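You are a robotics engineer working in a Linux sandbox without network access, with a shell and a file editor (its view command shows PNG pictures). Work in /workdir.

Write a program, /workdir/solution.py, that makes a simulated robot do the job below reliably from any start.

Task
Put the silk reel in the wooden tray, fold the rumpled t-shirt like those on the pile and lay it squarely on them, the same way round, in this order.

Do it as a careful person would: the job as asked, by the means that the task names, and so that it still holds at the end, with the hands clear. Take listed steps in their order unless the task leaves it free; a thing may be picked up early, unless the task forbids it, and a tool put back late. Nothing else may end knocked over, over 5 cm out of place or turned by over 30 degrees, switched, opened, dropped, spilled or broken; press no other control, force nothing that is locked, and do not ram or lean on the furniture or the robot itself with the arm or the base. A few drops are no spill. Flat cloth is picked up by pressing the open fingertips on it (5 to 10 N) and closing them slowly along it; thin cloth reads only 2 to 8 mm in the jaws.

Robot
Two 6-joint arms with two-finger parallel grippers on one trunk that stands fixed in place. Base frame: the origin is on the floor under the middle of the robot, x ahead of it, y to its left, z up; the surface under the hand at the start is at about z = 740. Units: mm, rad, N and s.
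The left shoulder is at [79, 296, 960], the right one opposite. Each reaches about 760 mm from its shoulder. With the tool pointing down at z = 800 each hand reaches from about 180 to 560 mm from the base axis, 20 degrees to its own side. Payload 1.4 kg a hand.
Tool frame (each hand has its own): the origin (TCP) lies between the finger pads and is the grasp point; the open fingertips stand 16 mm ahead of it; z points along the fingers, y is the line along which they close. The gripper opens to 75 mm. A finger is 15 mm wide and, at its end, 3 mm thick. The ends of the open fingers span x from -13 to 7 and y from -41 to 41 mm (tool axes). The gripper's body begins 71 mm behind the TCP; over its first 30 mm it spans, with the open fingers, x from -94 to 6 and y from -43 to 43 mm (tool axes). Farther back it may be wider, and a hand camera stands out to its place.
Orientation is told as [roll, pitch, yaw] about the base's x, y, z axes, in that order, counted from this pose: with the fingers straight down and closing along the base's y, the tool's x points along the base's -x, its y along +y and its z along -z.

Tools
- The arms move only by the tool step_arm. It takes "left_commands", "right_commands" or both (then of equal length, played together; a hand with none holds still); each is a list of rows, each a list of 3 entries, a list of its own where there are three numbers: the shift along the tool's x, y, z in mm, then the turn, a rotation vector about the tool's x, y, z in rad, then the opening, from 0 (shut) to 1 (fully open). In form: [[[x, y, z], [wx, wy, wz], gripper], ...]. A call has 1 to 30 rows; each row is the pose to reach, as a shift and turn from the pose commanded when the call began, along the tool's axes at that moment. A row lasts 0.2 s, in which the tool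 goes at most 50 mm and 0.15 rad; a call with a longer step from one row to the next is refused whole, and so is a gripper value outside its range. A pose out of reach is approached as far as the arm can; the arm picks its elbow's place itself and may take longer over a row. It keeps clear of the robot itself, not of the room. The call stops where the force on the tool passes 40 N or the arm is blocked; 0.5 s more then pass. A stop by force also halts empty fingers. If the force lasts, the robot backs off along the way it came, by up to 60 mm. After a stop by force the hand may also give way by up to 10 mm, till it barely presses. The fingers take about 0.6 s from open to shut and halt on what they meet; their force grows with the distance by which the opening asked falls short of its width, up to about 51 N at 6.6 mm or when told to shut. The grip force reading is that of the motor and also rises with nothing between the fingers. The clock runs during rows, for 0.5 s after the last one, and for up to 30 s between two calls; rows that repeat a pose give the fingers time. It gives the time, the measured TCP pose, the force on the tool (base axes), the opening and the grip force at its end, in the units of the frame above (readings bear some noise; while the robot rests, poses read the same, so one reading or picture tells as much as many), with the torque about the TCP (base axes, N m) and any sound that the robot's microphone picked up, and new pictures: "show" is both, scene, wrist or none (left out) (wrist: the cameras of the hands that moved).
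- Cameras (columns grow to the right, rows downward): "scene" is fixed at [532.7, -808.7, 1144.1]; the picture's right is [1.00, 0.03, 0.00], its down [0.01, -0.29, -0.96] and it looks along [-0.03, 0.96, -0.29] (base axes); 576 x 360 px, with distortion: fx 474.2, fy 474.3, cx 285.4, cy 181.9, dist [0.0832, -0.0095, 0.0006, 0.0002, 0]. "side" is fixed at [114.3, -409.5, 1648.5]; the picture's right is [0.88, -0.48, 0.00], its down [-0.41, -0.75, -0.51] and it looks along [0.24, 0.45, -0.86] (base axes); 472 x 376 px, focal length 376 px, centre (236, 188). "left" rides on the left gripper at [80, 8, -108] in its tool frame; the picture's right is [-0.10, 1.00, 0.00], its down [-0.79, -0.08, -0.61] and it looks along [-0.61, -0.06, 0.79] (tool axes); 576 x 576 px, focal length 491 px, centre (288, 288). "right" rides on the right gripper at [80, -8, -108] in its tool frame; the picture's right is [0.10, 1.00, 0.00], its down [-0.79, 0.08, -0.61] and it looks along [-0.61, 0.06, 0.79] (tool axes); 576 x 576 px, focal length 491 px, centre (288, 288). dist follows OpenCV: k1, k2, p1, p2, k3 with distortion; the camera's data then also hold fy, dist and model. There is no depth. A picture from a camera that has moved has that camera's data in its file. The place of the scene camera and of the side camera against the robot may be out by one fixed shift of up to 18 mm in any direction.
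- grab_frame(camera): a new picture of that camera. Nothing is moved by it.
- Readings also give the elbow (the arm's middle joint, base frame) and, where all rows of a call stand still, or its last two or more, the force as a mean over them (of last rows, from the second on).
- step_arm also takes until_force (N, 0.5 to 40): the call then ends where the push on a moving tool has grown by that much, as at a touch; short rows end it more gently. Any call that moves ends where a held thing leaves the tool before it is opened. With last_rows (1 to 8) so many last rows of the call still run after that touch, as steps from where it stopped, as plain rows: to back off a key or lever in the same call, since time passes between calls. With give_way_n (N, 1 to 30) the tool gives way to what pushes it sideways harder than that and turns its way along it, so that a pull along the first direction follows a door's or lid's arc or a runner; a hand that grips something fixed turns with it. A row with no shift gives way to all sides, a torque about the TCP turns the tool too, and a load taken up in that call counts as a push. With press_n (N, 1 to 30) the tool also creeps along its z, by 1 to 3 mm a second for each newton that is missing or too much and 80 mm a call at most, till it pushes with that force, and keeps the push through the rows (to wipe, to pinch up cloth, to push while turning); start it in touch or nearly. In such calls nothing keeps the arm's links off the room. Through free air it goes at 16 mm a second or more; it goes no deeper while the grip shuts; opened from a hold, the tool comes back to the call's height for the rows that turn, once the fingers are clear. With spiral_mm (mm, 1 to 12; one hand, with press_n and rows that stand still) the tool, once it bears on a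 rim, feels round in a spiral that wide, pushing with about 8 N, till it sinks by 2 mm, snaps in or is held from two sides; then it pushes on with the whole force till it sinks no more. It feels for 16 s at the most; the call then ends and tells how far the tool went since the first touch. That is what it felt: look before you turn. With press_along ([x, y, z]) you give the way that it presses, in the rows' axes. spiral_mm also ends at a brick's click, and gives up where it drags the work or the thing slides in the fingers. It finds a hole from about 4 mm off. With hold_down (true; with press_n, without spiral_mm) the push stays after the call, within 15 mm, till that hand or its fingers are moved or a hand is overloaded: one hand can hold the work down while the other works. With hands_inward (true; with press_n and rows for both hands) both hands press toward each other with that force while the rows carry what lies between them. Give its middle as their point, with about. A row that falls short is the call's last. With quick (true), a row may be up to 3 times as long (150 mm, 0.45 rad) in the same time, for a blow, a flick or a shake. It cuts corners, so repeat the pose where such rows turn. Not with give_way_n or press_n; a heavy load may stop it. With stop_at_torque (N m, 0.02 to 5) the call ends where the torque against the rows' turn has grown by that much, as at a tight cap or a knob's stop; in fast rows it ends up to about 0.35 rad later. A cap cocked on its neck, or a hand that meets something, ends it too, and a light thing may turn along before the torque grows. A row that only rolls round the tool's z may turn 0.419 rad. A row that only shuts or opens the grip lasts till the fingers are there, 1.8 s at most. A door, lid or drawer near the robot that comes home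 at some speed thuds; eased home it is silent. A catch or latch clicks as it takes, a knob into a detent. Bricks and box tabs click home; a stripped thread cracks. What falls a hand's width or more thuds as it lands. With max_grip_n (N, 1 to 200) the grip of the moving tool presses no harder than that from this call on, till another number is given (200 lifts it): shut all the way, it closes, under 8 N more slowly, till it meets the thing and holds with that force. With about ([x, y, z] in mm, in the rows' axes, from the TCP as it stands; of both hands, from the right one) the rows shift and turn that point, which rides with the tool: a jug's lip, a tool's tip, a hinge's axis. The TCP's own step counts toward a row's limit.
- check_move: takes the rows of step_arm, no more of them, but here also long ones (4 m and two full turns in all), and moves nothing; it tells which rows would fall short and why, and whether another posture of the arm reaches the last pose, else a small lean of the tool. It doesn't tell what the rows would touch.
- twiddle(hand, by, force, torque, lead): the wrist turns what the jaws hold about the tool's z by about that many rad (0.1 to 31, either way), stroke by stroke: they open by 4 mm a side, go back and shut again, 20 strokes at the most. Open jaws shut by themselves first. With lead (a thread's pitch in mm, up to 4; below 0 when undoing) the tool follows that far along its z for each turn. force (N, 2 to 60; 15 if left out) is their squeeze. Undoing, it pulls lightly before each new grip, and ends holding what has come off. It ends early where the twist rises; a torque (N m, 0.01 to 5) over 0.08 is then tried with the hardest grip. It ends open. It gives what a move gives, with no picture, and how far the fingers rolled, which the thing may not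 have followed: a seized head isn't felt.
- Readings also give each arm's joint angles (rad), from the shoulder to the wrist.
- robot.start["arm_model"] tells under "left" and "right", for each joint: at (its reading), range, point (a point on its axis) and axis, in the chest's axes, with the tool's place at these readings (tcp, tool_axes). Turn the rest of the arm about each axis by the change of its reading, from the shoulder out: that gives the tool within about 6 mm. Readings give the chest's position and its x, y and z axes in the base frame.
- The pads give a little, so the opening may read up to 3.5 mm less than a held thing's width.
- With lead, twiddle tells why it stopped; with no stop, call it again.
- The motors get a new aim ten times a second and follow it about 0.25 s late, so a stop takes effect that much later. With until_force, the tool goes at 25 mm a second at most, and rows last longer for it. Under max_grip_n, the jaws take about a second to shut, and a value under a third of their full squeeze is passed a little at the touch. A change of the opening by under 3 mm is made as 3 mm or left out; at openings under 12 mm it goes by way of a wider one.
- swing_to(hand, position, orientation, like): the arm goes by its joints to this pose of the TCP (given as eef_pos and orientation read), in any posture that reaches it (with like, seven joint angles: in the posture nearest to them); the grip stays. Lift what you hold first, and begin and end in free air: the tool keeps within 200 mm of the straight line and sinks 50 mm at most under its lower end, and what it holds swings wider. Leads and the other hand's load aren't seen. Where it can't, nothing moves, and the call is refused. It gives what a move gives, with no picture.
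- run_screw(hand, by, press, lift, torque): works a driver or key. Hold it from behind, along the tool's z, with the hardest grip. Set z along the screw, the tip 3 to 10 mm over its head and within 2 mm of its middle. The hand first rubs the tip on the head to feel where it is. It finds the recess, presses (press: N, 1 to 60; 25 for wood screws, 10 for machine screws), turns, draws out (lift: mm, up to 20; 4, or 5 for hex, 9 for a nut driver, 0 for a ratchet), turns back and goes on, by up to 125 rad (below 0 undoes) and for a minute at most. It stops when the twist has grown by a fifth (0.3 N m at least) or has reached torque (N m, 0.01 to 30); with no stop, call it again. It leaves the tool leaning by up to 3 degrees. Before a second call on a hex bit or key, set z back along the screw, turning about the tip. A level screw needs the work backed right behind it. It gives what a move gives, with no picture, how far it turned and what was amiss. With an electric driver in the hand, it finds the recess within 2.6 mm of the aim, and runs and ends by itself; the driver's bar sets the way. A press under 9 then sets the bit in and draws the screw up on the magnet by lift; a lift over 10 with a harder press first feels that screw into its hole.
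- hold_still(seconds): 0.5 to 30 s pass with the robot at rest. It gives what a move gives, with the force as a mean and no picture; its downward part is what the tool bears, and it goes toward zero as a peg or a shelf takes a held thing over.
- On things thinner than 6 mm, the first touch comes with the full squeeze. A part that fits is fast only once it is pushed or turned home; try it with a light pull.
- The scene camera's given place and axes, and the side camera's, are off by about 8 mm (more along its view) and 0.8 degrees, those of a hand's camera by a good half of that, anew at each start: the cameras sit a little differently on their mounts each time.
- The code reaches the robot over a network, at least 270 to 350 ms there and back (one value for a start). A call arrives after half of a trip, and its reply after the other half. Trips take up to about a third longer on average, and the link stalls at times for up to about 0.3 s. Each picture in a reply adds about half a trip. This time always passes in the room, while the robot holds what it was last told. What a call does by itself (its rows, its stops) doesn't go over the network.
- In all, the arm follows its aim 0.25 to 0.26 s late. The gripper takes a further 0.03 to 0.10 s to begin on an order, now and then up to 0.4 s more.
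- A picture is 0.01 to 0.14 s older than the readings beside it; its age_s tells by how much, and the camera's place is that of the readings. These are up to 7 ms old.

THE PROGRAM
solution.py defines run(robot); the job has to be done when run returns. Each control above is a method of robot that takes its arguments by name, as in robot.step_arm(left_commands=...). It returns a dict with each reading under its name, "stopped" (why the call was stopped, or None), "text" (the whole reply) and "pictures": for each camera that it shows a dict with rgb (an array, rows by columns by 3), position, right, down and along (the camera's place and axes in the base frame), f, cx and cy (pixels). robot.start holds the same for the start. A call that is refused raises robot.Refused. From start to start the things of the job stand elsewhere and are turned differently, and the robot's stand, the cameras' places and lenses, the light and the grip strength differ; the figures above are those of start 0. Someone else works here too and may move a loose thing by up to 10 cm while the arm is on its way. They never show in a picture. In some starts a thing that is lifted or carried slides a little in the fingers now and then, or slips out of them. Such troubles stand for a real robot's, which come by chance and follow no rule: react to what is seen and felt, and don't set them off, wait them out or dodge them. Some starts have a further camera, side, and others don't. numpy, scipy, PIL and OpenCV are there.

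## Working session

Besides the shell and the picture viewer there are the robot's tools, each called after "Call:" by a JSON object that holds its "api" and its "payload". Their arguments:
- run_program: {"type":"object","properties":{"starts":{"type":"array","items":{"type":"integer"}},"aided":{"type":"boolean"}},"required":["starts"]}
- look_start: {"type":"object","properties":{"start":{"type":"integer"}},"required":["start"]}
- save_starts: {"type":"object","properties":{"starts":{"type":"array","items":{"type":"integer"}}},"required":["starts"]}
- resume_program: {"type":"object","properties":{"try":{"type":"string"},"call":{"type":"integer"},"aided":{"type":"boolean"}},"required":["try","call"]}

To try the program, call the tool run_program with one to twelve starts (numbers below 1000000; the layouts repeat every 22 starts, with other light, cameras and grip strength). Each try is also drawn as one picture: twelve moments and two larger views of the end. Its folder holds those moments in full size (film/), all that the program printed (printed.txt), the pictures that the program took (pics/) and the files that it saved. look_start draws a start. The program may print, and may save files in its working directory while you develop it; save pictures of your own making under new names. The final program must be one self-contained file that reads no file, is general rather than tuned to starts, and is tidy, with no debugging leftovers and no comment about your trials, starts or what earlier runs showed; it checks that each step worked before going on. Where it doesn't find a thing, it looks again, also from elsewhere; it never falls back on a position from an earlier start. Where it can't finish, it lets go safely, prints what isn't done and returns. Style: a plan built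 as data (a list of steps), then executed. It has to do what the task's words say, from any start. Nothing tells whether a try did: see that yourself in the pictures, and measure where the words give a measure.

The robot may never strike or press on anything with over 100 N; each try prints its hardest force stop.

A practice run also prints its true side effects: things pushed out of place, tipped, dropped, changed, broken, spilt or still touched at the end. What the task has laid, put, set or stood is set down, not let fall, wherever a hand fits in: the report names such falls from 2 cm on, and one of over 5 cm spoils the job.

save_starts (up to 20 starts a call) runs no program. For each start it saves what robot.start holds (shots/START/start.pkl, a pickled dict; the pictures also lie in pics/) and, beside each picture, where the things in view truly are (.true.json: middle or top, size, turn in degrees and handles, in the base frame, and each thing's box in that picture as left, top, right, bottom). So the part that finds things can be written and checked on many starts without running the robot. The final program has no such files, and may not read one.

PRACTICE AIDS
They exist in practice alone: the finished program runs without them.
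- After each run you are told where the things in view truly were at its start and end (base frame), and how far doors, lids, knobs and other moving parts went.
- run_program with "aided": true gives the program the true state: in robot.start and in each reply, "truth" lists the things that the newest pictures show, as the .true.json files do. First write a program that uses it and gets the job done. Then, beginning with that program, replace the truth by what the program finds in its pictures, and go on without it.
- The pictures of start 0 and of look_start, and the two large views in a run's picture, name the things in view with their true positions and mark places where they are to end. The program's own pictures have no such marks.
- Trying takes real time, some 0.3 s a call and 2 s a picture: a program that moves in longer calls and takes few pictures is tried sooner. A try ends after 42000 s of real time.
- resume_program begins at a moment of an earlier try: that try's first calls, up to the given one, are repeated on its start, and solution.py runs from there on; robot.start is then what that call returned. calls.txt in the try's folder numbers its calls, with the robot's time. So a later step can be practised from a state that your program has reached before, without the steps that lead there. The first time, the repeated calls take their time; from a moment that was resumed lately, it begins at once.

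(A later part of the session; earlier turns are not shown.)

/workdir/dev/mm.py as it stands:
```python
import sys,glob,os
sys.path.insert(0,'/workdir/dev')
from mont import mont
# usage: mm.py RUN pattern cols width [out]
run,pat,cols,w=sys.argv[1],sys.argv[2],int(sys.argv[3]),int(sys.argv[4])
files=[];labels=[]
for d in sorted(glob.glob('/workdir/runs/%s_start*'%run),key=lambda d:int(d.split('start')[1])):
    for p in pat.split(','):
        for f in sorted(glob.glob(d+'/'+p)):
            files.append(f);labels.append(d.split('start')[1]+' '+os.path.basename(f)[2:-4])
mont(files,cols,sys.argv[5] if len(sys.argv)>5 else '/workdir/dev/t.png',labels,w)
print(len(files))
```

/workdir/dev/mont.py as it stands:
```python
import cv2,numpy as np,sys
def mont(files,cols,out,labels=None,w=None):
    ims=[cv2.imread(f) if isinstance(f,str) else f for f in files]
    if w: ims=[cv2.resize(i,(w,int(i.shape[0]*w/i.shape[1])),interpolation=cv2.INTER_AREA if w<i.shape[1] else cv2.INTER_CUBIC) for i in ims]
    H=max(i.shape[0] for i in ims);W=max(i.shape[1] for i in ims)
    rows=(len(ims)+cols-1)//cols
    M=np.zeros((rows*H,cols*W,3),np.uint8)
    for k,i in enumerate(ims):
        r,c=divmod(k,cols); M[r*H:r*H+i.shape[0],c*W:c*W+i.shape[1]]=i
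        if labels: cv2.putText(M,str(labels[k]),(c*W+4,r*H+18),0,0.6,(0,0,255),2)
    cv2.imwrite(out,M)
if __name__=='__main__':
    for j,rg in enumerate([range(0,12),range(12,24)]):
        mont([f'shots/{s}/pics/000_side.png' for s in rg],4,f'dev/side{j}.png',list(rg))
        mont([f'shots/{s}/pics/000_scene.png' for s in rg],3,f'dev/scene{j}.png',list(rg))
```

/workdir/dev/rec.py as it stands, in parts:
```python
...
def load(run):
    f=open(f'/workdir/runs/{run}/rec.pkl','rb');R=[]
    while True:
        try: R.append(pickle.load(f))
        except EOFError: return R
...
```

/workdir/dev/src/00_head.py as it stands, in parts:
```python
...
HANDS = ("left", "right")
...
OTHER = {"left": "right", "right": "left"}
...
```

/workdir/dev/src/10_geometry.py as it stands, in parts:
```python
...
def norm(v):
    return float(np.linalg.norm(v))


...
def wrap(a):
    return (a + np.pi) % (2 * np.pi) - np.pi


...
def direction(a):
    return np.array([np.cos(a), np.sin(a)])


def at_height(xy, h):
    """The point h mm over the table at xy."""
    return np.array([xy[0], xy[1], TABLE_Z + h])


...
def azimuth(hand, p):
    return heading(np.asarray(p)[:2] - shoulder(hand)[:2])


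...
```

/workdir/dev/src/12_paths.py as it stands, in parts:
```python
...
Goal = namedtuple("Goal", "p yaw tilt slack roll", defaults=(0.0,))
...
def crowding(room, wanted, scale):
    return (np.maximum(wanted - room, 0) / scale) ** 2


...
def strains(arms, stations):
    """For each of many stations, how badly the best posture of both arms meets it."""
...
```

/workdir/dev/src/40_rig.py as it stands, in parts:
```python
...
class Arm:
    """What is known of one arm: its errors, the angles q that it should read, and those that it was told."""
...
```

Call:
{"api": "run_program", "payload": {"starts": [9,31,53,75,97,119,4,26,48,70,92], "aided": true}}

```text
start 9: the program ran to its end; ended at 38 s after 27 calls; force stops 0; side effects: ct top is still touched; picture: runs/012_start9/film.png
truly, at the start (base frame, mm): silk reel middle [542.0, -431.0, 761.0], turned -139.0 degrees; wooden tray top [340.0, 280.0, 744.0], turned -100.0 degrees; rumpled t-shirt middle [365.0, -30.0, 748.0], its own corners (two of the hem, then the upper outer ends) [[290.0, 121.0, 742.0], [167.0, -103.0, 742.0], [412.0, -268.0, 743.0], [418.0, 170.0, 741.0]], the middle of its top edge [540.0, -35.0, 742.0], 67% lying open; folded yellow t-shirt middle [338.0, -417.0, 771.0], turned -89.0 degrees; folded yellow t-shirt middle [349.0, -424.0, 750.0], turned -91.0 degrees; wooden tray middle [340.0, 280.0, 750.0], turned -100.0 degrees; shoulder piece middle [222.0, -705.0, 753.0], turned -77.0 degrees; neck disc middle [319.0, -705.0, 744.0], turned -90.0 degrees
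truly, at the end (base frame, mm): silk reel middle [542.0, -431.0, 761.0], turned -139.0 degrees; wooden tray top [340.0, 280.0, 744.0], turned -100.0 degrees; rumpled t-shirt middle [365.0, -33.0, 748.0], its own corners (two of the hem, then the upper outer ends) [[288.0, 119.0, 743.0], [180.0, -95.0, 751.0], [433.0, -263.0, 742.0], [418.0, 170.0, 741.0]], the middle of its top edge [539.0, -51.0, 742.0], 66% lying open; folded yellow t-shirt middle [338.0, -417.0, 771.0], turned -89.0 degrees; folded yellow t-shirt middle [349.0, -424.0, 750.0], turned -91.0 degrees; wooden tray middle [340.0, 280.0, 750.0], turned -100.0 degrees

start 31: the program ran to its end; ended at 38 s after 27 calls; force stops 0; side effects: ct top is still touched; picture: runs/012_start31/film.png
truly, at the start (base frame, mm): silk reel middle [542.0, -431.0, 761.0], turned -139.0 degrees; wooden tray top [340.0, 280.0, 744.0], turned -100.0 degrees; rumpled t-shirt middle [365.0, -30.0, 748.0], its own corners (two of the hem, then the upper outer ends) [[290.0, 121.0, 742.0], [167.0, -103.0, 742.0], [412.0, -268.0, 743.0], [418.0, 170.0, 741.0]], the middle of its top edge [540.0, -35.0, 742.0], 67% lying open; folded yellow t-shirt middle [338.0, -417.0, 771.0], turned -89.0 degrees; folded yellow t-shirt middle [349.0, -424.0, 750.0], turned -91.0 degrees; wooden tray middle [340.0, 280.0, 750.0], turned -100.0 degrees; shoulder piece middle [222.0, -705.0, 753.0], turned -77.0 degrees; neck disc middle [319.0, -705.0, 744.0], turned -90.0 degrees
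truly, at the end (base frame, mm): silk reel middle [542.0, -431.0, 761.0], turned -139.0 degrees; wooden tray top [340.0, 280.0, 744.0], turned -100.0 degrees; rumpled t-shirt middle [365.0, -33.0, 748.0], its own corners (two of the hem, then the upper outer ends) [[288.0, 120.0, 742.0], [173.0, -88.0, 746.0], [433.0, -263.0, 742.0], [418.0, 170.0, 741.0]], the middle of its top edge [539.0, -50.0, 742.0], 66% lying open; folded yellow t-shirt middle [338.0, -417.0, 771.0], turned -89.0 degrees; folded yellow t-shirt middle [349.0, -424.0, 750.0], turned -91.0 degrees; wooden tray middle [340.0, 280.0, 750.0], turned -100.0 degrees

start 53: the program ran to its end; ended at 42 s after 27 calls; force stops 0; side effects: ct top is still touched; picture: runs/012_start53/film.png
truly, at the start (base frame, mm): silk reel middle [542.0, -431.0, 761.0], turned -139.0 degrees; wooden tray top [340.0, 280.0, 744.0], turned -100.0 degrees; rumpled t-shirt middle [365.0, -30.0, 748.0], its own corners (two of the hem, then the upper outer ends) [[290.0, 121.0, 742.0], [167.0, -103.0, 742.0], [412.0, -268.0, 743.0], [418.0, 170.0, 741.0]], the middle of its top edge [540.0, -35.0, 742.0], 67% lying open; folded yellow t-shirt middle [338.0, -417.0, 771.0], turned -89.0 degrees; folded yellow t-shirt middle [349.0, -424.0, 750.0], turned -91.0 degrees; shoulder piece middle [222.0, -705.0, 753.0], turned -77.0 degrees; wooden tray middle [340.0, 280.0, 750.0], turned -100.0 degrees; neck disc middle [319.0, -705.0, 744.0], turned -90.0 degrees
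truly, at the end (base frame, mm): silk reel middle [542.0, -431.0, 761.0], turned -139.0 degrees; wooden tray top [340.0, 280.0, 744.0], turned -100.0 degrees; rumpled t-shirt middle [365.0, -34.0, 748.0], its own corners (two of the hem, then the upper outer ends) [[289.0, 120.0, 743.0], [176.0, -87.0, 750.0], [432.0, -264.0, 741.0], [418.0, 170.0, 741.0]], the middle of its top edge [537.0, -53.0, 742.0], 66% lying open; folded yellow t-shirt middle [338.0, -417.0, 771.0], turned -89.0 degrees; folded yellow t-shirt middle [349.0, -424.0, 750.0], turned -91.0 degrees; wooden tray middle [340.0, 280.0, 750.0], turned -100.0 degrees

start 75: the program ran to its end; ended at 37 s after 27 calls; force stops 0; side effects: ct top is still touched; picture: runs/012_start75/film.png
truly, at the start (base frame, mm): silk reel middle [542.0, -431.0, 761.0], turned -139.0 degrees; wooden tray top [340.0, 280.0, 744.0], turned -100.0 degrees; rumpled t-shirt middle [365.0, -30.0, 748.0], its own corners (two of the hem, then the upper outer ends) [[290.0, 121.0, 742.0], [167.0, -103.0, 742.0], [412.0, -268.0, 743.0], [418.0, 170.0, 741.0]], the middle of its top edge [540.0, -35.0, 742.0], 67% lying open; folded yellow t-shirt middle [338.0, -417.0, 771.0], turned -89.0 degrees; folded yellow t-shirt middle [349.0, -424.0, 750.0], turned -91.0 degrees; wooden tray middle [340.0, 280.0, 750.0], turned -100.0 degrees
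truly, at the end (base frame, mm): silk reel middle [542.0, -431.0, 761.0], turned -139.0 degrees; wooden tray top [340.0, 280.0, 744.0], turned -100.0 degrees; rumpled t-shirt middle [366.0, -33.0, 748.0], its own corners (two of the hem, then the upper outer ends) [[288.0, 119.0, 743.0], [176.0, -86.0, 748.0], [436.0, -263.0, 742.0], [418.0, 170.0, 741.0]], the middle of its top edge [539.0, -51.0, 742.0], 66% lying open; folded yellow t-shirt middle [338.0, -417.0, 771.0], turned -89.0 degrees; folded yellow t-shirt middle [349.0, -424.0, 750.0], turned -91.0 degrees; wooden tray middle [340.0, 280.0, 750.0], turned -100.0 degrees

start 97: the program ran to its end; ended at 42 s after 27 calls; force stops 0; side effects: ct top is still touched; picture: runs/012_start97/film.png
truly, at the start (base frame, mm): silk reel middle [542.0, -431.0, 761.0], turned -139.0 degrees; wooden tray top [340.0, 280.0, 744.0], turned -100.0 degrees; rumpled t-shirt middle [365.0, -30.0, 748.0], its own corners (two of the hem, then the upper outer ends) [[290.0, 121.0, 742.0], [167.0, -103.0, 742.0], [412.0, -268.0, 743.0], [418.0, 170.0, 741.0]], the middle of its top edge [540.0, -35.0, 742.0], 67% lying open; folded yellow t-shirt middle [338.0, -417.0, 771.0], turned -89.0 degrees; folded yellow t-shirt middle [349.0, -424.0, 750.0], turned -91.0 degrees; wooden tray middle [340.0, 280.0, 750.0], turned -100.0 degrees; shoulder piece middle [222.0, -705.0, 753.0], turned -77.0 degrees; neck disc middle [319.0, -705.0, 744.0], turned -90.0 degrees
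truly, at the end (base frame, mm): silk reel middle [542.0, -431.0, 761.0], turned -139.0 degrees; wooden tray top [340.0, 280.0, 744.0], turned -100.0 degrees; rumpled t-shirt middle [365.0, -33.0, 748.0], its own corners (two of the hem, then the upper outer ends) [[289.0, 120.0, 743.0], [172.0, -87.0, 744.0], [433.0, -263.0, 741.0], [418.0, 170.0, 741.0]], the middle of its top edge [539.0, -49.0, 742.0], 66% lying open; folded yellow t-shirt middle [338.0, -417.0, 771.0], turned -89.0 degrees; folded yellow t-shirt middle [349.0, -424.0, 750.0], turned -91.0 degrees; wooden tray middle [340.0, 280.0, 750.0], turned -100.0 degrees

start 119: the program ran to its end; ended at 39 s after 27 calls; force stops 0; side effects: ct top is still touched; picture: runs/012_start119/film.png
truly, at the start (base frame, mm): silk reel middle [542.0, -431.0, 761.0], turned -139.0 degrees; wooden tray top [340.0, 280.0, 744.0], turned -100.0 degrees; rumpled t-shirt middle [365.0, -30.0, 748.0], its own corners (two of the hem, then the upper outer ends) [[290.0, 121.0, 742.0], [167.0, -103.0, 742.0], [412.0, -268.0, 743.0], [418.0, 170.0, 741.0]], the middle of its top edge [540.0, -35.0, 742.0], 67% lying open; folded yellow t-shirt middle [338.0, -417.0, 771.0], turned -89.0 degrees; folded yellow t-shirt middle [349.0, -424.0, 750.0], turned -91.0 degrees; wooden tray middle [340.0, 280.0, 750.0], turned -100.0 degrees; shoulder piece middle [222.0, -705.0, 753.0], turned -77.0 degrees; neck disc middle [319.0, -705.0, 744.0], turned -90.0 degrees
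truly, at the end (base frame, mm): silk reel middle [542.0, -431.0, 761.0], turned -139.0 degrees; wooden tray top [340.0, 280.0, 744.0], turned -100.0 degrees; rumpled t-shirt middle [365.0, -33.0, 748.0], its own corners (two of the hem, then the upper outer ends) [[289.0, 120.0, 742.0], [185.0, -102.0, 752.0], [435.0, -263.0, 742.0], [418.0, 170.0, 741.0]], the middle of its top edge [539.0, -50.0, 742.0], 66% lying open; folded yellow t-shirt middle [338.0, -417.0, 771.0], turned -89.0 degrees; folded yellow t-shirt middle [349.0, -424.0, 750.0], turned -91.0 degrees; wooden tray middle [340.0, 280.0, 750.0], turned -100.0 degrees

start 4: the program ran to its end; ended at 164 s after 95 calls; force stops 0; side effects: none; picture: runs/012_start4/film.png
truly, at the start (base frame, mm): silk reel middle [546.0, -260.0, 761.0], turned -134.0 degrees; wooden tray top [341.0, 524.0, 744.0], turned -113.0 degrees; rumpled t-shirt middle [418.0, 123.0, 748.0], its own corners (two of the hem, then the upper outer ends) [[343.0, 274.0, 742.0], [220.0, 50.0, 742.0], [465.0, -115.0, 743.0], [471.0, 323.0, 741.0]], the middle of its top edge [593.0, 118.0, 742.0], 67% lying open; folded yellow t-shirt middle [338.0, -267.0, 771.0], turned -89.0 degrees; folded yellow t-shirt middle [349.0, -274.0, 750.0], turned -91.0 degrees; neck disc middle [319.0, -555.0, 744.0], turned -90.0 degrees; shoulder piece middle [222.0, -555.0, 753.0], turned -77.0 degrees; wooden tray middle [341.0, 524.0, 750.0], turned -113.0 degrees
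truly, at the end (base frame, mm): silk reel middle [546.0, -260.0, 761.0], turned -134.0 degrees; wooden tray top [341.0, 524.0, 744.0], turned -113.0 degrees; rumpled t-shirt middle [291.0, -131.0, 768.0], its own corners (two of the hem, then the upper outer ends) [[361.0, -158.0, 790.0], [318.0, -147.0, 749.0], [302.0, -173.0, 747.0], [292.0, -99.0, 757.0]], the middle of its top edge [376.0, -75.0, 742.0], 25% lying open; folded yellow t-shirt middle [338.0, -267.0, 771.0], turned -89.0 degrees; folded yellow t-shirt middle [349.0, -274.0, 750.0], turned -91.0 degrees; wooden tray middle [341.0, 524.0, 750.0], turned -113.0 degrees; shoulder piece middle [222.0, -555.0, 753.0], turned -77.0 degrees

start 26: the program ran to its end; ended at 167 s after 94 calls; force stops 0; side effects: none; picture: runs/012_start26/film.png
truly, at the start (base frame, mm): silk reel middle [546.0, -260.0, 761.0], turned -134.0 degrees; wooden tray top [341.0, 524.0, 744.0], turned -113.0 degrees; rumpled t-shirt middle [418.0, 123.0, 748.0], its own corners (two of the hem, then the upper outer ends) [[343.0, 274.0, 742.0], [220.0, 50.0, 742.0], [465.0, -115.0, 743.0], [471.0, 323.0, 741.0]], the middle of its top edge [593.0, 118.0, 742.0], 67% lying open; folded yellow t-shirt middle [338.0, -267.0, 771.0], turned -89.0 degrees; folded yellow t-shirt middle [349.0, -274.0, 750.0], turned -91.0 degrees; neck disc middle [319.0, -555.0, 744.0], turned -90.0 degrees; shoulder piece middle [222.0, -555.0, 753.0], turned -77.0 degrees; wooden tray middle [341.0, 524.0, 750.0], turned -113.0 degrees
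truly, at the end (base frame, mm): silk reel middle [546.0, -260.0, 761.0], turned -134.0 degrees; wooden tray top [341.0, 524.0, 744.0], turned -113.0 degrees; rumpled t-shirt middle [348.0, -244.0, 783.0], its own corners (two of the hem, then the upper outer ends) [[300.0, -145.0, 742.0], [323.0, -240.0, 785.0], [383.0, -351.0, 785.0], [428.0, -145.0, 741.0]], the middle of its top edge [490.0, -321.0, 756.0], 42% lying open; folded yellow t-shirt middle [338.0, -267.0, 771.0], turned -89.0 degrees; folded yellow t-shirt middle [349.0, -274.0, 750.0], turned -91.0 degrees; wooden tray middle [341.0, 524.0, 750.0], turned -113.0 degrees; shoulder piece middle [222.0, -555.0, 753.0], turned -77.0 degrees

start 48: the program ran to its end; ended at 166 s after 96 calls; force stops 0; side effects: none; picture: runs/012_start48/film.png
truly, at the start (base frame, mm): silk reel middle [546.0, -260.0, 761.0], turned -134.0 degrees; wooden tray top [341.0, 524.0, 744.0], turned -113.0 degrees; rumpled t-shirt middle [418.0, 123.0, 748.0], its own corners (two of the hem, then the upper outer ends) [[343.0, 274.0, 742.0], [220.0, 50.0, 742.0], [465.0, -115.0, 743.0], [471.0, 323.0, 741.0]], the middle of its top edge [593.0, 118.0, 742.0], 67% lying open; folded yellow t-shirt middle [338.0, -267.0, 771.0], turned -89.0 degrees; folded yellow t-shirt middle [349.0, -274.0, 750.0], turned -91.0 degrees; neck disc middle [319.0, -555.0, 744.0], turned -90.0 degrees; shoulder piece middle [222.0, -555.0, 753.0], turned -77.0 degrees; wooden tray middle [341.0, 524.0, 750.0], turned -113.0 degrees
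truly, at the end (base frame, mm): silk reel middle [546.0, -260.0, 761.0], turned -134.0 degrees; wooden tray top [341.0, 524.0, 744.0], turned -113.0 degrees; rumpled t-shirt middle [328.0, -253.0, 794.0], its own corners (two of the hem, then the upper outer ends) [[336.0, -166.0, 747.0], [340.0, -186.0, 787.0], [320.0, -262.0, 814.0], [359.0, -171.0, 796.0]], the middle of its top edge [448.0, -299.0, 783.0], 32% lying open; folded yellow t-shirt middle [338.0, -269.0, 771.0], turned -90.0 degrees; folded yellow t-shirt middle [349.0, -275.0, 750.0], turned -91.0 degrees; wooden tray middle [341.0, 524.0, 750.0], turned -113.0 degrees; neck disc middle [319.0, -555.0, 744.0], turned -90.0 degrees; shoulder piece middle [222.0, -555.0, 753.0], turned -77.0 degrees

start 70: the program ran to its end; ended at 177 s after 95 calls; force stops 0; side effects: none; picture: runs/012_start70/film.png
truly, at the start (base frame, mm): silk reel middle [546.0, -260.0, 761.0], turned -134.0 degrees; wooden tray top [341.0, 524.0, 744.0], turned -113.0 degrees; rumpled t-shirt middle [418.0, 123.0, 748.0], its own corners (two of the hem, then the upper outer ends) [[343.0, 274.0, 742.0], [220.0, 50.0, 742.0], [465.0, -115.0, 743.0], [471.0, 323.0, 741.0]], the middle of its top edge [593.0, 118.0, 742.0], 67% lying open; folded yellow t-shirt middle [338.0, -267.0, 771.0], turned -89.0 degrees; folded yellow t-shirt middle [349.0, -274.0, 750.0], turned -91.0 degrees; neck disc middle [319.0, -555.0, 744.0], turned -90.0 degrees; shoulder piece middle [222.0, -555.0, 753.0], turned -77.0 degrees; wooden tray middle [341.0, 524.0, 750.0], turned -113.0 degrees
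truly, at the end (base frame, mm): silk reel middle [546.0, -260.0, 761.0], turned -134.0 degrees; wooden tray top [341.0, 524.0, 744.0], turned -113.0 degrees; rumpled t-shirt middle [330.0, -241.0, 798.0], its own corners (two of the hem, then the upper outer ends) [[456.0, -209.0, 787.0], [308.0, -166.0, 754.0], [318.0, -239.0, 814.0], [352.0, -253.0, 788.0]], the middle of its top edge [448.0, -274.0, 783.0], 29% lying open; folded yellow t-shirt middle [338.0, -267.0, 771.0], turned -89.0 degrees; folded yellow t-shirt middle [349.0, -274.0, 750.0], turned -91.0 degrees; wooden tray middle [341.0, 524.0, 750.0], turned -113.0 degrees; shoulder piece middle [222.0, -555.0, 753.0], turned -77.0 degrees

start 92: the program ran to its end; ended at 170 s after 96 calls; force stops 0; side effects: none; picture: runs/012_start92/film.png
truly, at the start (base frame, mm): silk reel middle [546.0, -260.0, 761.0], turned -134.0 degrees; wooden tray top [341.0, 524.0, 744.0], turned -113.0 degrees; rumpled t-shirt middle [418.0, 123.0, 748.0], its own corners (two of the hem, then the upper outer ends) [[343.0, 274.0, 742.0], [220.0, 50.0, 742.0], [465.0, -115.0, 743.0], [471.0, 323.0, 741.0]], the middle of its top edge [593.0, 118.0, 742.0], 67% lying open; folded yellow t-shirt middle [338.0, -267.0, 771.0], turned -89.0 degrees; folded yellow t-shirt middle [349.0, -274.0, 750.0], turned -91.0 degrees; neck disc middle [319.0, -555.0, 744.0], turned -90.0 degrees; wooden tray middle [341.0, 524.0, 750.0], turned -113.0 degrees
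truly, at the end (base frame, mm): silk reel middle [546.0, -260.0, 761.0], turned -134.0 degrees; wooden tray top [341.0, 524.0, 744.0], turned -113.0 degrees; rumpled t-shirt middle [366.0, -259.0, 784.0], its own corners (two of the hem, then the upper outer ends) [[300.0, -134.0, 742.0], [368.0, -238.0, 799.0], [414.0, -239.0, 783.0], [398.0, -237.0, 783.0]], the middle of its top edge [513.0, -292.0, 742.0], 40% lying open; folded yellow t-shirt middle [338.0, -267.0, 771.0], turned -89.0 degrees; folded yellow t-shirt middle [349.0, -274.0, 750.0], turned -91.0 degrees; wooden tray middle [341.0, 524.0, 750.0], turned -113.0 degrees
```

```bash
cd /workdir/dev; grep -vE 'step_arm real [0-9]* t [0-9.]* *$|grab_frame|TRUTH' ../runs/012_start9/log.txt | cut -c1-330 | tail -12; for s in 4 26 48 70 92; do echo "== $s"; grep -E '^\(|^laid|^corners|^strip a|^half a|^   [A-D] |CHECK' ../runs/012_start$s/log.txt | cut -c1-130; done; python3 mm.py 012 'o_*_a.jpg,o_*_b.jpg,o_*_c.jpg,o_999*' 4 400
```

```text
27 CHECK right hand would fall short: row 29 (row 29: joint 4 at its end (1 is at the shoulder); short by 14.0 mm and 5.096 rad; another posture of the arm reaches the last pose)
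Traceback (most recent call last):
  File "solution.py", line 964, in run
    try: _run(robot)
         ~~~~^^^^^^^
  File "solution.py", line 917, in run
    rig.move(lifted(station, 110, CARRY), *turn, rest=3, speed=160); where(rig, 'hang'); tap.snap('hang', ('scene',))
    ~~~~~~~~^^^^^^^^^^^^^^^^^^^^^^^^^^^^^^^^^^^^^^^^^^^^^^^^^^^^^^^
  File "solution.py", line 606, in move
    raise Trouble("the arms find no way")
<run_path>.Trouble: the arms find no way

== 4
(14, (0, 8), 25, (0, 8, 36))
   A r off [ 0.7  2.  -0.1] ang [11. 26.] w 2.4 l off [-1.4  0.2  2.3] ang [-26.   5.] w 3.2
laid a -229..225 [-105 108] [-152 105] [-192 107] [-154 27]
corners [-209.4 -150.9 -215.4   45.1  118.7  -69.7  132.8 -231.6] neck [214.9  14.9]
   B r off [ 5.6  3.8 -1.6] ang [100.  -2.] w 1.7 l off [-0.2  0.9  1.3] ang [-79.  -3.] w 2.2
strip a -232..222 [-69 93] [-100 92] [-93 92] [-94 64]
   C l off [ 1.4 -0.8 -0.8] ang [ 93. -23.] w 2.7 r off [-3.9 -7.8 28.5] ang [53. 65.] w 0.0
half a -61..188 [-95 64] [-119 77] [-114 71] [-107 79]
   D l off [-6.9 24.9  8.1] ang [13. 46.] w 1.7 r off [ 12.9 -17.1  -4.2] ang [-10.  42.] w 0.0
== 26
(22, (0, 16), 40, (0, 0, 32))
   A r off [-0.2  0.6 -0.2] ang [13. 27.] w 2.2 l off [-0.7 -0.7  4.1] ang [-25.   5.] w 3.8
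laid a -230..225 [-89 104] [-160 103] [-196 108] [-162 64]
corners [-207.1 -155.4 -213.6   43.8  117.9  -68.5  136.2 -235.2] neck [216.7  13.6]
   B r off [ 2.3  0.7 -0.8] ang [101.  -2.] w 0.0 l off [-1.9  0.   2.5] ang [-79.  -2.] w 1.6
strip a -234..221 [-61 86] [-122 87] [-175 89] [-109 71]
   C l off [-8.4 -2.9  3.1] ang [100. -25.] w 1.9 r off [-5.1 -9.2 16.9] ang [54. 60.] w 0.0
half a -118..207 [-62 42] [-113 77] [-158 78] [-139 82]
   D l off [0.8 0.9 7.9] ang [10. 31.] w 1.9 r off [-2.1  5.3 -1.4] ang [ 6. 31.] w 1.9
== 48
(8, (0, 2), 15, (0, 10, 44))
   A r off [-0.   0.7  1.1] ang [ 1. 28.] w 2.9 l off [-0.1 -1.5  3.9] ang [-21.  -7.] w 2.5
laid a -217..229 [-105 99] [-164 103] [-191 104] [-163 94]
corners [-195.8 -154.3 -176.2   43.2  125.3  -66.8  140.6 -221.8] neck [223.4  17.5]
   B r off [ 5.1  0.6 -0.7] ang [101.  -1.] w 1.8 l off [-1.7  0.7  2. ] ang [-79.  -1.] w 2.5
strip a -226..227 [-69 87] [-103 92] [-98 93] [-97 89]
   C l off [2.2 1.5 0.7] ang [ 91. -22.] w 2.2 r off [-1.2 -7.8 24.9] ang [53. 63.] w 0.0
half a -65..204 [-70 20] [-127 68] [-117 73] [-105 80]
   D l off [-1.6  9.3  5.8] ang [ 9. 44.] w 5.0 r off [-2.9  6.5 -1.1] ang [20. 27.] w 5.4
80 CHECK left hand would fall short: row 13, 14 (row 13: the arm would meet the other arm; short by 10.0 mm and 0.035 rad; another
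== 70
(14, (0, 22), 50, (0, 0, 44))
   A r off [0.2 2.2 2.6] ang [13. 26.] w 2.4 l off [-0.9  0.3  2.2] ang [-25.   6.] w 2.4
laid a -230..223 [-91 108] [-152 106] [-194 112] [-152 30]
corners [-210.7 -152.7 -216.4   45.3  116.1  -67.2  126.5 -232.5] neck [215.5  12.8]
   B r off [ 4.9  1.8 -0.3] ang [101.  -2.] w 1.8 l off [ 2.4 -0.4  1.2] ang [-79.  -2.] w 2.6
strip a -230..221 [-63 92] [-103 89] [-98 93] [-94 76]
   C l off [-6.2 -0.8 -0.6] ang [ 98. -23.] w 4.0 r off [-1.4 -7.5 22.4] ang [52. 61.] w 0.0
half a -66..202 [-82 66] [-119 64] [-114 69] [-105 75]
   D l off [ 5.3 14.4  8.5] ang [ 8. 49.] w 4.8 r off [ 5.4 -6.6  0.2] ang [17. 28.] w 2.2
79 CHECK left hand would fall short: row 14 (row 14: the arm would meet the other arm; short by 15.0 mm and 0.07 rad; another post
== 92
(22, (45, 16), 25, (45, 14, 44))
   A r off [-0.8 -0.2 -3.1] ang [ 4. 26.] w 2.5 l off [ 1.1 -2.2  4.4] ang [-19.  -2.] w 2.7
laid a -223..229 [-100 103] [-160 104] [-193 104] [-157 63]
corners [-205.8 -153.6 -199.5   49.4  117.1  -67.4  135.5 -228. ] neck [216.4  17.7]
   B r off [-0.4  0.9 -2.1] ang [101.  -2.] w 2.0 l off [-3.1  0.7  2.4] ang [-79.  -2.] w 5.2
strip a -228..226 [-69 86] [-111 89] [-98 88] [-96 66]
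   C l off [-5.1 -4.8  6.1] ang [102. -25.] w 5.2 r off [-6.9 -5.9  9.3] ang [54. 59.] w 0.0
half a -90..216 [-98 35] [-121 79] [-110 76] [-104 75]
73 CHECK right hand would fall short: row 10 (row 10: the arm would meet the other arm; short by 4.0 mm and 0.017 rad; no clear po
   D l off [4.2 6.3 7. ] ang [-8. 36.] w 5.8 r off [-9.8  1.  -4.4] ang [59. 21.] w 2.7
80 CHECK left hand would fall short: row 13, 14, 15, 16, 17 (row 13: the arm would meet the other arm; short by 8.0 mm and 0.175 r
20
```

View /workdir/dev/t.png

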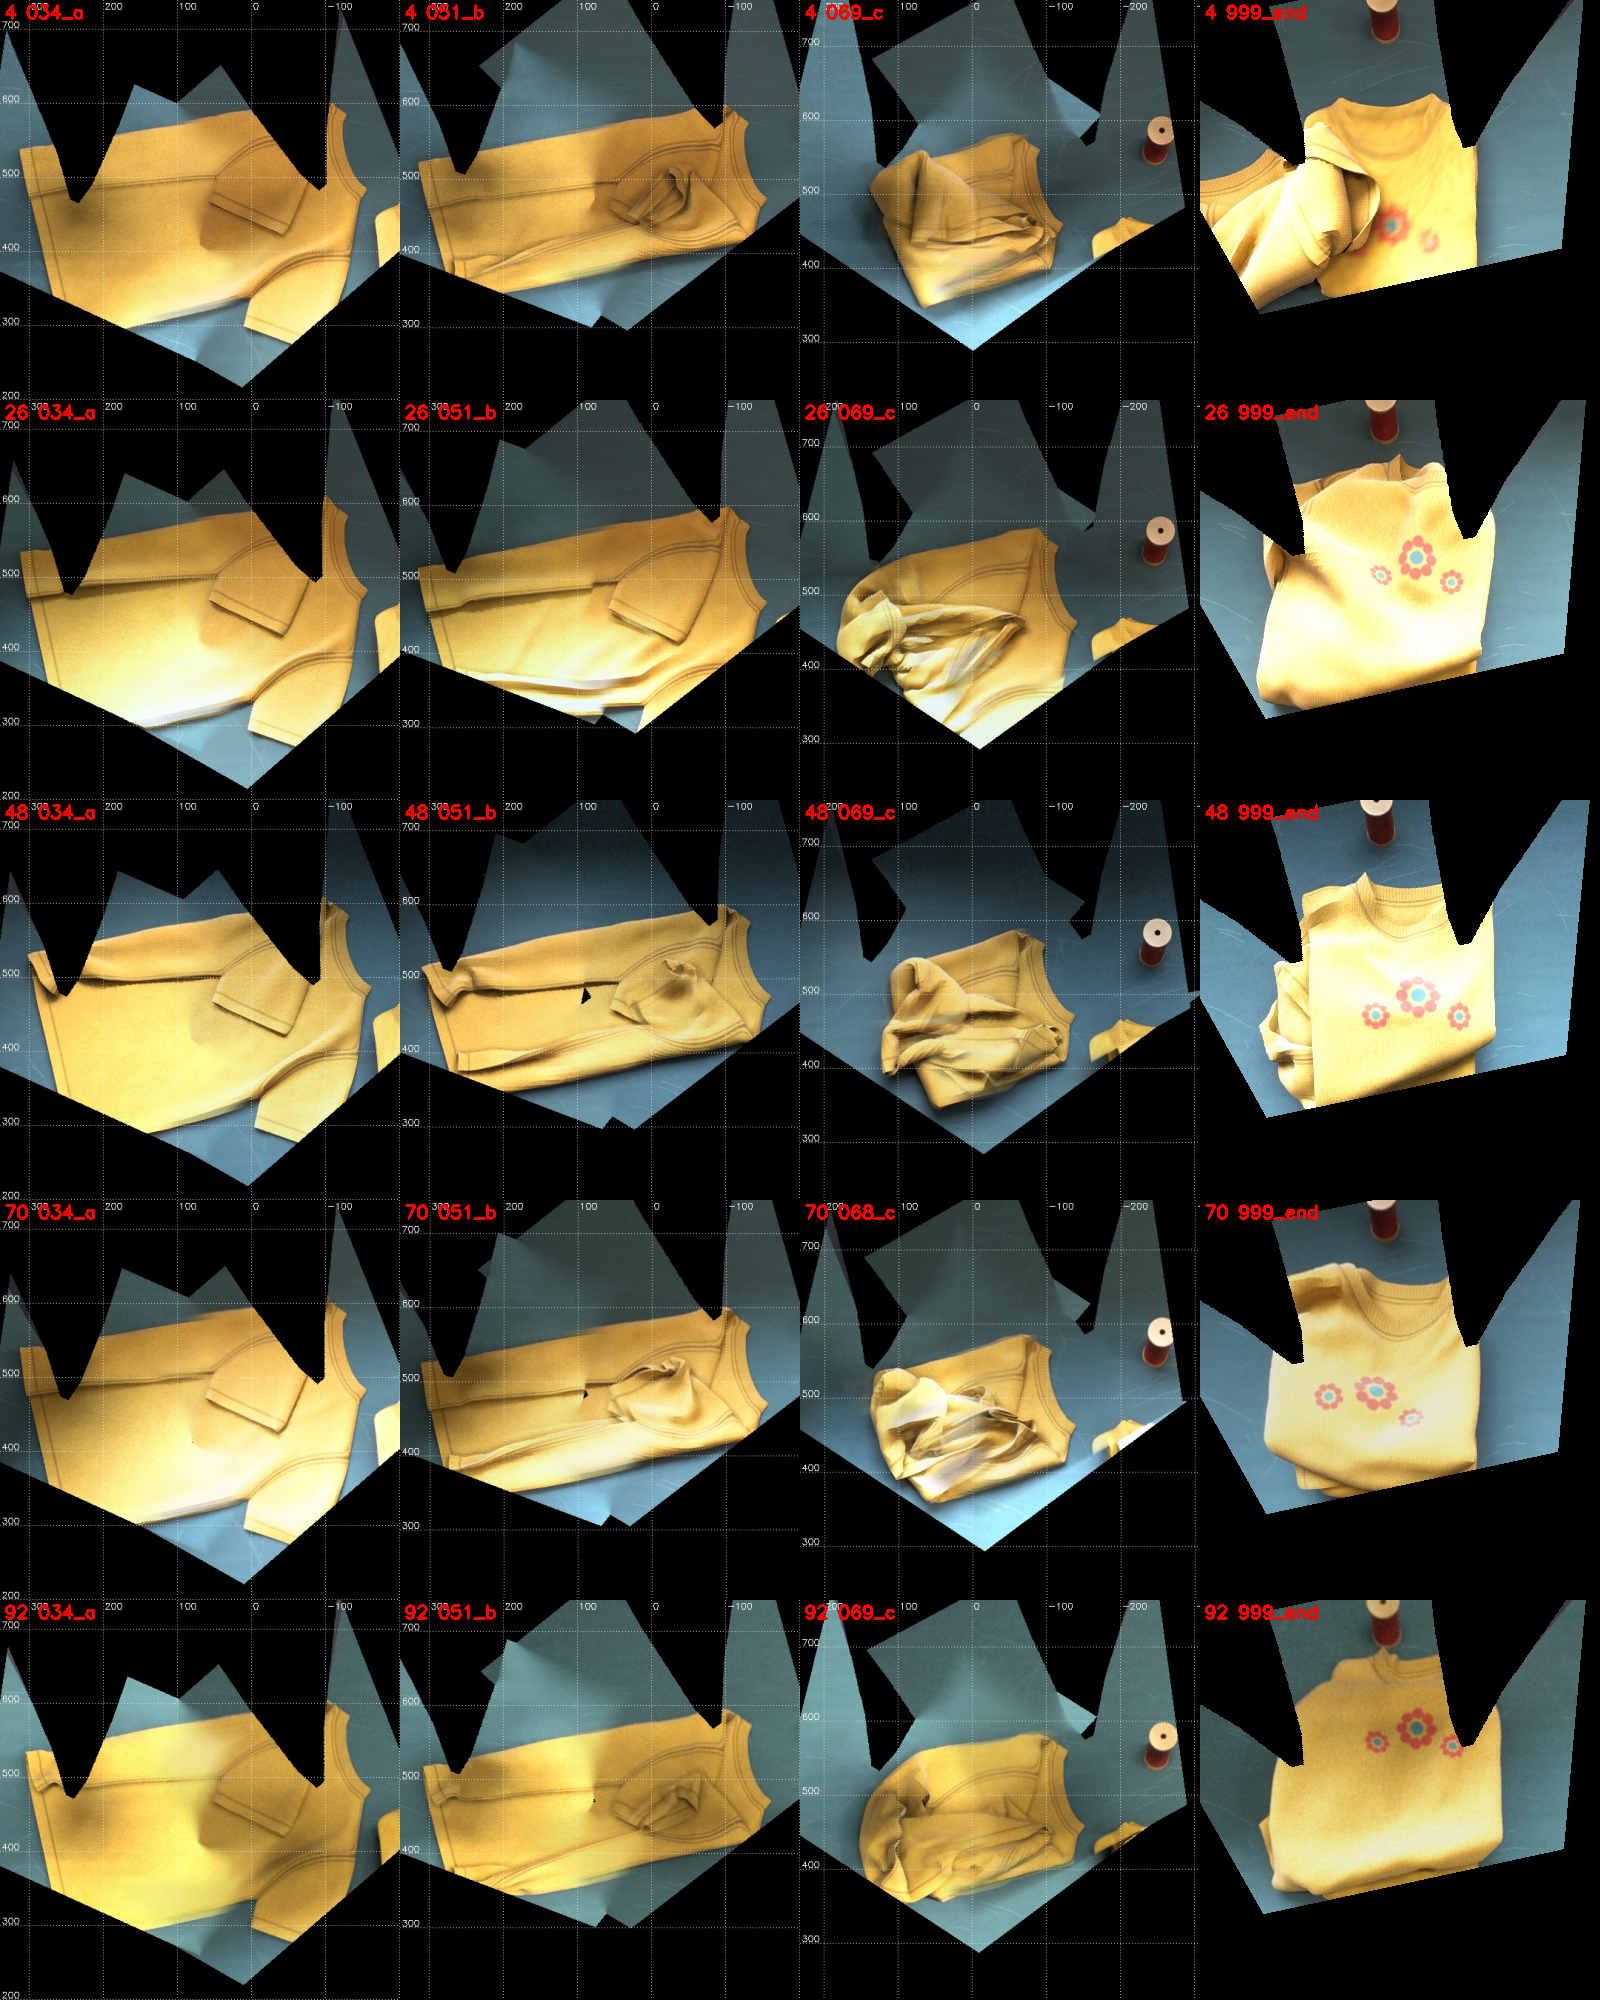

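```bash
cd /workdir/dev && cat > tgeo.py <<'E'
from rec import *
import json
arms={h:Arm(h,np.array([0,0,1.5,1.4,0,0]),75) for h in HANDS}
FREE=(2,2,9,0.8,2.0);LEV=(1,1,.15,0.3,0.02)
def G(hand,c,phi,a,u,h,yaw,slack):
    p=c+a*direction(phi)+u*direction(phi+np.pi/2);az=azimuth(hand,p)
    y=phi+yaw; y=az+wrap(2*(y-az))/2
    return Goal(at_height(p,h),y if slack is LEV else az,0.1,slack)
cands=[(np.radians(phi),np.array([x,y],float)) for phi in list(range(-180,-74,15))+list(range(90,181,15)) for x in range(380,561,20) for y in range(-180,141,20)]
keys={'A0':((186,-255,345,0),(-186,-190,320,0),FREE),'A1':((186,88,8,0),(-186,88,8,0),FREE),'B0':((88,-230,0,0),(-200,-142,0,0),LEV),'B1':((88,50,20,0),(-200,-45,15,0),FREE),
'C0':((-205,-80,0,np.pi/2),(-205,80,0,np.pi/2),LEV),'C0x':((-205,-80,0,0),(-205,80,0,0),LEV),'C1':((190,-80,20,np.pi/2),(190,80,20,np.pi/2),FREE),'D':((185,-80,0,np.pi/2),(185,80,0,np.pi/2),LEV)}
part=int(sys.argv[1]);S={};t=time.time()
for k,(p,q,sl) in keys.items():
    first=HANDS[part]
    st=[{first:G(first,c,phi,*p,sl),OTHER[first]:G(OTHER[first],c,phi,*q,sl)} for phi,c in cands]
    S[k,first]=np.concatenate([strains(arms,st[i:i+200]) for i in range(0,len(st),200)])
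print(time.time()-t)
pickle.dump((cands,S),open('geo%d.pkl'%part,'wb'))
E
export OMP_NUM_THREADS=1 OPENBLAS_NUM_THREADS=1; python3 tgeo.py 0 & python3 tgeo.py 1; wait
cat > tgeo2.py <<'E'
from rec import *
import json
L=json.load(open('layouts.json'));cands,S=pickle.load(open('geo0.pkl','rb'));S.update(pickle.load(open('geo1.pkl','rb'))[1])
foot=np.array([(200,95),(150,95),(100,95),(50,95),(0,95),(-50,95),(-100,95),(-160,95),(-222,95),(-222,0),(-222,-160),(-100,-160),(10,-195),(92,-250),(175,-140),(222,-57),(222,57),(100,0),(100,-100)])
for n in map(int,sys.argv[1:]):
    T=L[str(n)];pile=np.array(T['folded']['centre'][:2]);tray=np.array(T['wooden']['centre'][:2]);edge=150 if pile[0]<360 else 200
    res=[]
    for i,(phi,c) in enumerate(cands):
        P=c+foot@[direction(phi),direction(phi+np.pi/2)]
        d=np.abs(P-pile)-[115,95];dp=(np.linalg.norm(np.maximum(d,0),axis=1)+np.minimum(d.max(1),0)).min();dt=np.linalg.norm(P-tray,axis=1).min()-80;de=P[:,0].min()-edge
        sh='right' if phi<0 else 'left'
        B=min(HANDS,key=lambda h:S['B0',h][i]+S['B1',h][i]);C=min(HANDS,key=lambda h:min(S['C0',h][i],S['C0x',h][i])+S['C1',h][i])
        parts=[S['A0',sh][i],S['A1',sh][i],S['B0',B][i],S['B1',B][i],min(S['C0',C][i],S['C0x',C][i]),S['C1',C][i],S['D','left'][i]]
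        res.append((sum(parts)+crowding(dp,25,8)+crowding(dt,20,8)+crowding(de,15,8),np.degrees(phi),c,B[0],C[0],np.round(parts).astype(int),round(dp),round(dt),round(de)))
    print(n,pile,tray)
    best=[min([r for r in res if abs(r[1]-ph)<1],key=lambda r:r[0]) for ph in sorted({round(r[1]) for r in res})]
    for r in sorted(best,key=lambda r:r[0])[:5]: print('    %.0f phi %.0f'%r[:2],*r[2:])
E
python3 tgeo2.py 4 1 19 15 16 20 21
python3 - <<'E'
import glob,cv2,numpy as np
rows=[]
for s in (4,48):
    r=[]
    for p in ('s_*_a_*','s_*b0*','s_*_b_*'):
        g=sorted(glob.glob(f'/workdir/runs/012_start{s}/'+p));im=cv2.imread(g[0])[170:330,120:400];r.append(cv2.resize(im,None,fx=2,fy=2,interpolation=cv2.INTER_CUBIC))
    rows.append(np.hstack(r))
cv2.imwrite('t.png',np.vstack(rows))
E
```

```text
63.55437922477722
64.00748062133789
4 [ 338. -267.] [341. 524.]
    21 phi 90 [400.  80.] l r [ 2  0  7  0  0  1 10] 30 142 155
    21 phi -165 [460.   0.] r l [1 1 6 0 9 0 3] 28 228 81
    21 phi -75 [460.  80.] r r [ 0  0  0  0  5  1 15] 25 158 92
    27 phi 180 [440. -40.] r l [ 2  0 12  1  8  1  3] 37 234 68
    29 phi -180 [440. -40.] r l [ 3  1 12  1  8  1  3] 37 234 68
1 [ 338. -217.] [288. 479.]
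    27 phi -75 [460. 100.] r r [ 0  0  0  0  6  1 16] 9 121 92
    29 phi -165 [440.  40.] r l [ 2  1 14  0  8  0  4] 18 141 61
    31 phi 90 [380. 120.] l l [ 2  0  4  0  1  1 23] 20 61 135
    34 phi 180 [440.   0.] r l [ 3  0 15  0 12  0  3] 27 157 68
    35 phi -180 [440.   0.] r l [ 3  1 15  0 12  0  3] 27 157 68
19 [ 388. -217.] [401. 534.]
    29 phi -165 [440.  40.] r l [ 2  1 14  0  8  0  4] 19 219 11
    30 phi -75 [460. 120.] r r [ 0  0  0  0  7  1 19] 13 118 42
    31 phi 90 [380. 120.] l l [ 2  0  4  0  1  1 23] 20 115 85
    34 phi 180 [440.   0.] r l [ 3  0 15  0 12  0  3] 27 209 18
    35 phi -180 [440.   0.] r l [ 3  1 15  0 12  0  3] 27 209 18
15 [ 338. -367.] [266. 271.]
    12 phi -150 [440. -40.] r l [0 1 1 0 5 0 5] 50 64 68
    17 phi -135 [440. -40.] r l [0 0 2 0 7 1 7] 23 103 48
    18 phi -90 [460. -40.] r r [0 0 2 0 4 1 6] 10 15 60
    20 phi -165 [440. -40.] r l [1 1 5 0 8 1 3] 88 16 61
    20 phi 105 [400. -20.] l r [2 0 5 0 4 0 6] 13 14 106
16 [ 338. -417.] [349. 303.]
    12 phi -135 [460. -80.] r l [0 1 1 0 7 0 3] 33 112 68
    12 phi -150 [440. -40.] r l [0 1 1 0 5 0 5] 100 100 68
    13 phi -120 [460. -80.] r l [0 0 2 0 9 0 1] 21 59 47
    14 phi -90 [460. -40.] r r [0 0 2 0 4 1 6] 60 51 60
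    17 phi 105 [380. -20.] l r [ 1  0  1  0  2  0 11] 63 18 86
20 [ 388. -417.] [333. 214.]
    12 phi -135 [460. -80.] r l [0 1 1 0 7 0 3] 33 59 18
    14 phi -150 [440. -40.] r l [0 1 1 0 5 0 5] 100 10 18
    18 phi -120 [460. -80.] r l [0 0 2 0 9 0 1] 21 22 -3
    21 phi -165 [ 440. -100.] r l [1 4 4 0 9 0 3] 78 27 11
    22 phi -75 [460.  80.] r r [ 0  0  0  0  5  1 15] 173 14 42
21 [ 388. -467.] [424. 320.]
    11 phi -135 [ 460. -100.] r l [0 1 1 0 7 0 3] 63 90 18
    12 phi -150 [440. -40.] r l [0 1 1 0 5 0 5] 150 89 18
    13 phi -120 [ 480. -120.] r l [ 0  1  0  0 10  0  2] 31 90 17
    15 phi -90 [460. -40.] r r [0 0 2 0 4 1 6] 110 63 10
    16 phi 105 [380. -20.] l r [ 1  0  1  0  2  0 11] 113 40 36
```

View /workdir/dev/t.png

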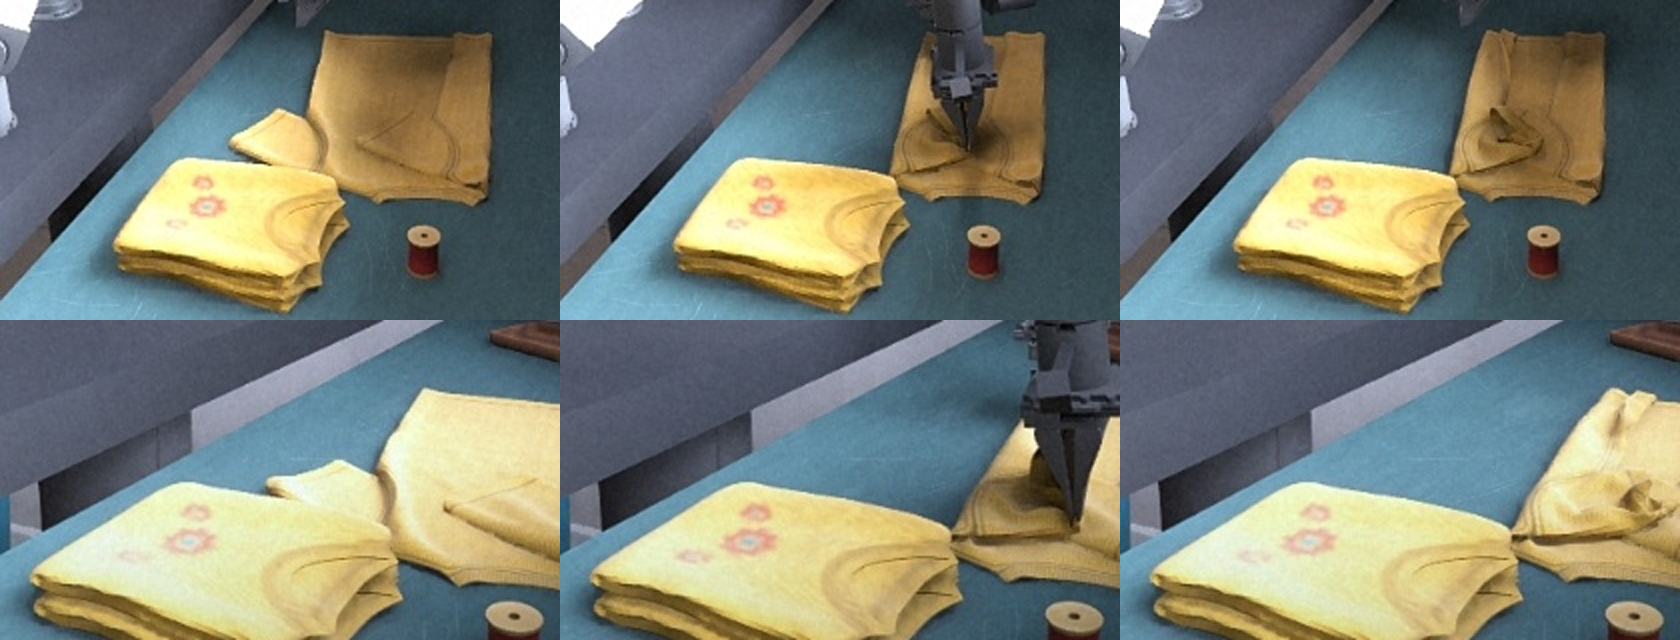

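```bash
cd /workdir/dev && for s in 4 48 70 92; do grep -E 'touch [CD]|^   [D] ' ../runs/012_start$s/log.txt | cut -c1-130; done; grep -h 'TRUTH \(a\|b\|end\) ' ../runs/012_start{48,70}/log.txt | cut -c1-260
```

```text
   touch C l off [-1.2  0.3 -0.8] ang [ 92. -22.] w 31.6 r off [-2.8 -7.7 29.4] ang [53. 65.] w 32.3
   touch D l off [-0.8 26.5 10.2] ang [15. 48.] w 35.9 r off [14.  -7.7  1. ] ang [-10.  42.] w 36.4
   D l off [-6.9 24.9  8.1] ang [13. 46.] w 1.7 r off [ 12.9 -17.1  -4.2] ang [-10.  42.] w 0.0
   touch C l off [1.1 1.9 0.8] ang [ 91. -22.] w 32.4 r off [-0.3 -5.7 27.5] ang [53. 63.] w 31.7
   touch D l off [-0.6 -2.1  6.5] ang [ 9. 43.] w 43.6 r off [-1.5 -0.5 -0.7] ang [19. 27.] w 43.9
   D l off [-1.6  9.3  5.8] ang [ 9. 44.] w 5.0 r off [-2.9  6.5 -1.1] ang [20. 27.] w 5.4
   touch C l off [-1.5  0.7  0. ] ang [ 98. -23.] w 32.3 r off [-0.  -6.4 23.7] ang [52. 61.] w 31.9
   touch D l off [ 5.5 21.6  9.9] ang [ 9. 50.] w 43.6 r off [ 10.1 -19.5   1.3] ang [18. 28.] w 43.8
   D l off [ 5.3 14.4  8.5] ang [ 8. 49.] w 4.8 r off [ 5.4 -6.6  0.2] ang [17. 28.] w 2.2
   touch C l off [ 1.9 -1.5  6.7] ang [102. -25.] w 32.0 r off [-5.5 -3.2 11.8] ang [54. 60.] w 32.2
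   touch D l off [ 1.3 -4.1  6.9] ang [-9. 36.] w 43.9 r off [-4.3 -1.6 -4.2] ang [59. 21.] w 43.6
   D l off [4.2 6.3 7. ] ang [-8. 36.] w 5.8 r off [-9.8  1.  -4.4] ang [59. 21.] w 2.7
   TRUTH a {centre:[452,38,745],corners:[[538,284,748],[275,234,749],[273,-106,749],[581,-148,742]],top_z:765,own_corners:[[284,236,742],[482,251,756],[426,-65,747],[276,-107,741]],lies_open:0.77,neck:[526,-147,742]}
   TRUTH b {centre:[467,45,747],corners:[[524,289,747],[349,250,753],[409,-152,745],[572,-148,743]],top_z:781,own_corners:[[391,245,752],[468,258,756],[418,-61,746],[501,-57,757]],lies_open:0.55,neck:[516,-146,742]}
   TRUTH end {centre:[328,-253,794],corners:[[377,-144,773],[223,-175,783],[285,-371,790],[449,-372,792]],top_z:826,own_corners:[[336,-166,747],[340,-186,787],[320,-262,814],[359,-171,796]],lies_open:0.32,neck:[448,-299,783]}
   TRUTH a {centre:[450,51,744],corners:[[537,296,749],[282,251,753],[263,-95,741],[577,-143,742]],top_z:761,own_corners:[[283,251,742],[477,291,750],[424,-56,748],[263,-95,741]],lies_open:0.77,neck:[520,-140,742]}
   TRUTH b {centre:[466,56,747],corners:[[527,295,748],[344,262,742],[410,-143,749],[564,-143,742]],top_z:773,own_corners:[[384,262,753],[466,289,751],[413,-56,746],[505,-40,756]],lies_open:0.54,neck:[508,-140,742]}
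   TRUTH end {centre:[330,-241,798],corners:[[239,-164,767],[258,-345,819],[433,-355,790],[457,-201,783]],top_z:827,own_corners:[[456,-209,787],[308,-166,754],[318,-239,814],[352,-253,788]],lies_open:0.29,neck:[448,-274,783]}
```

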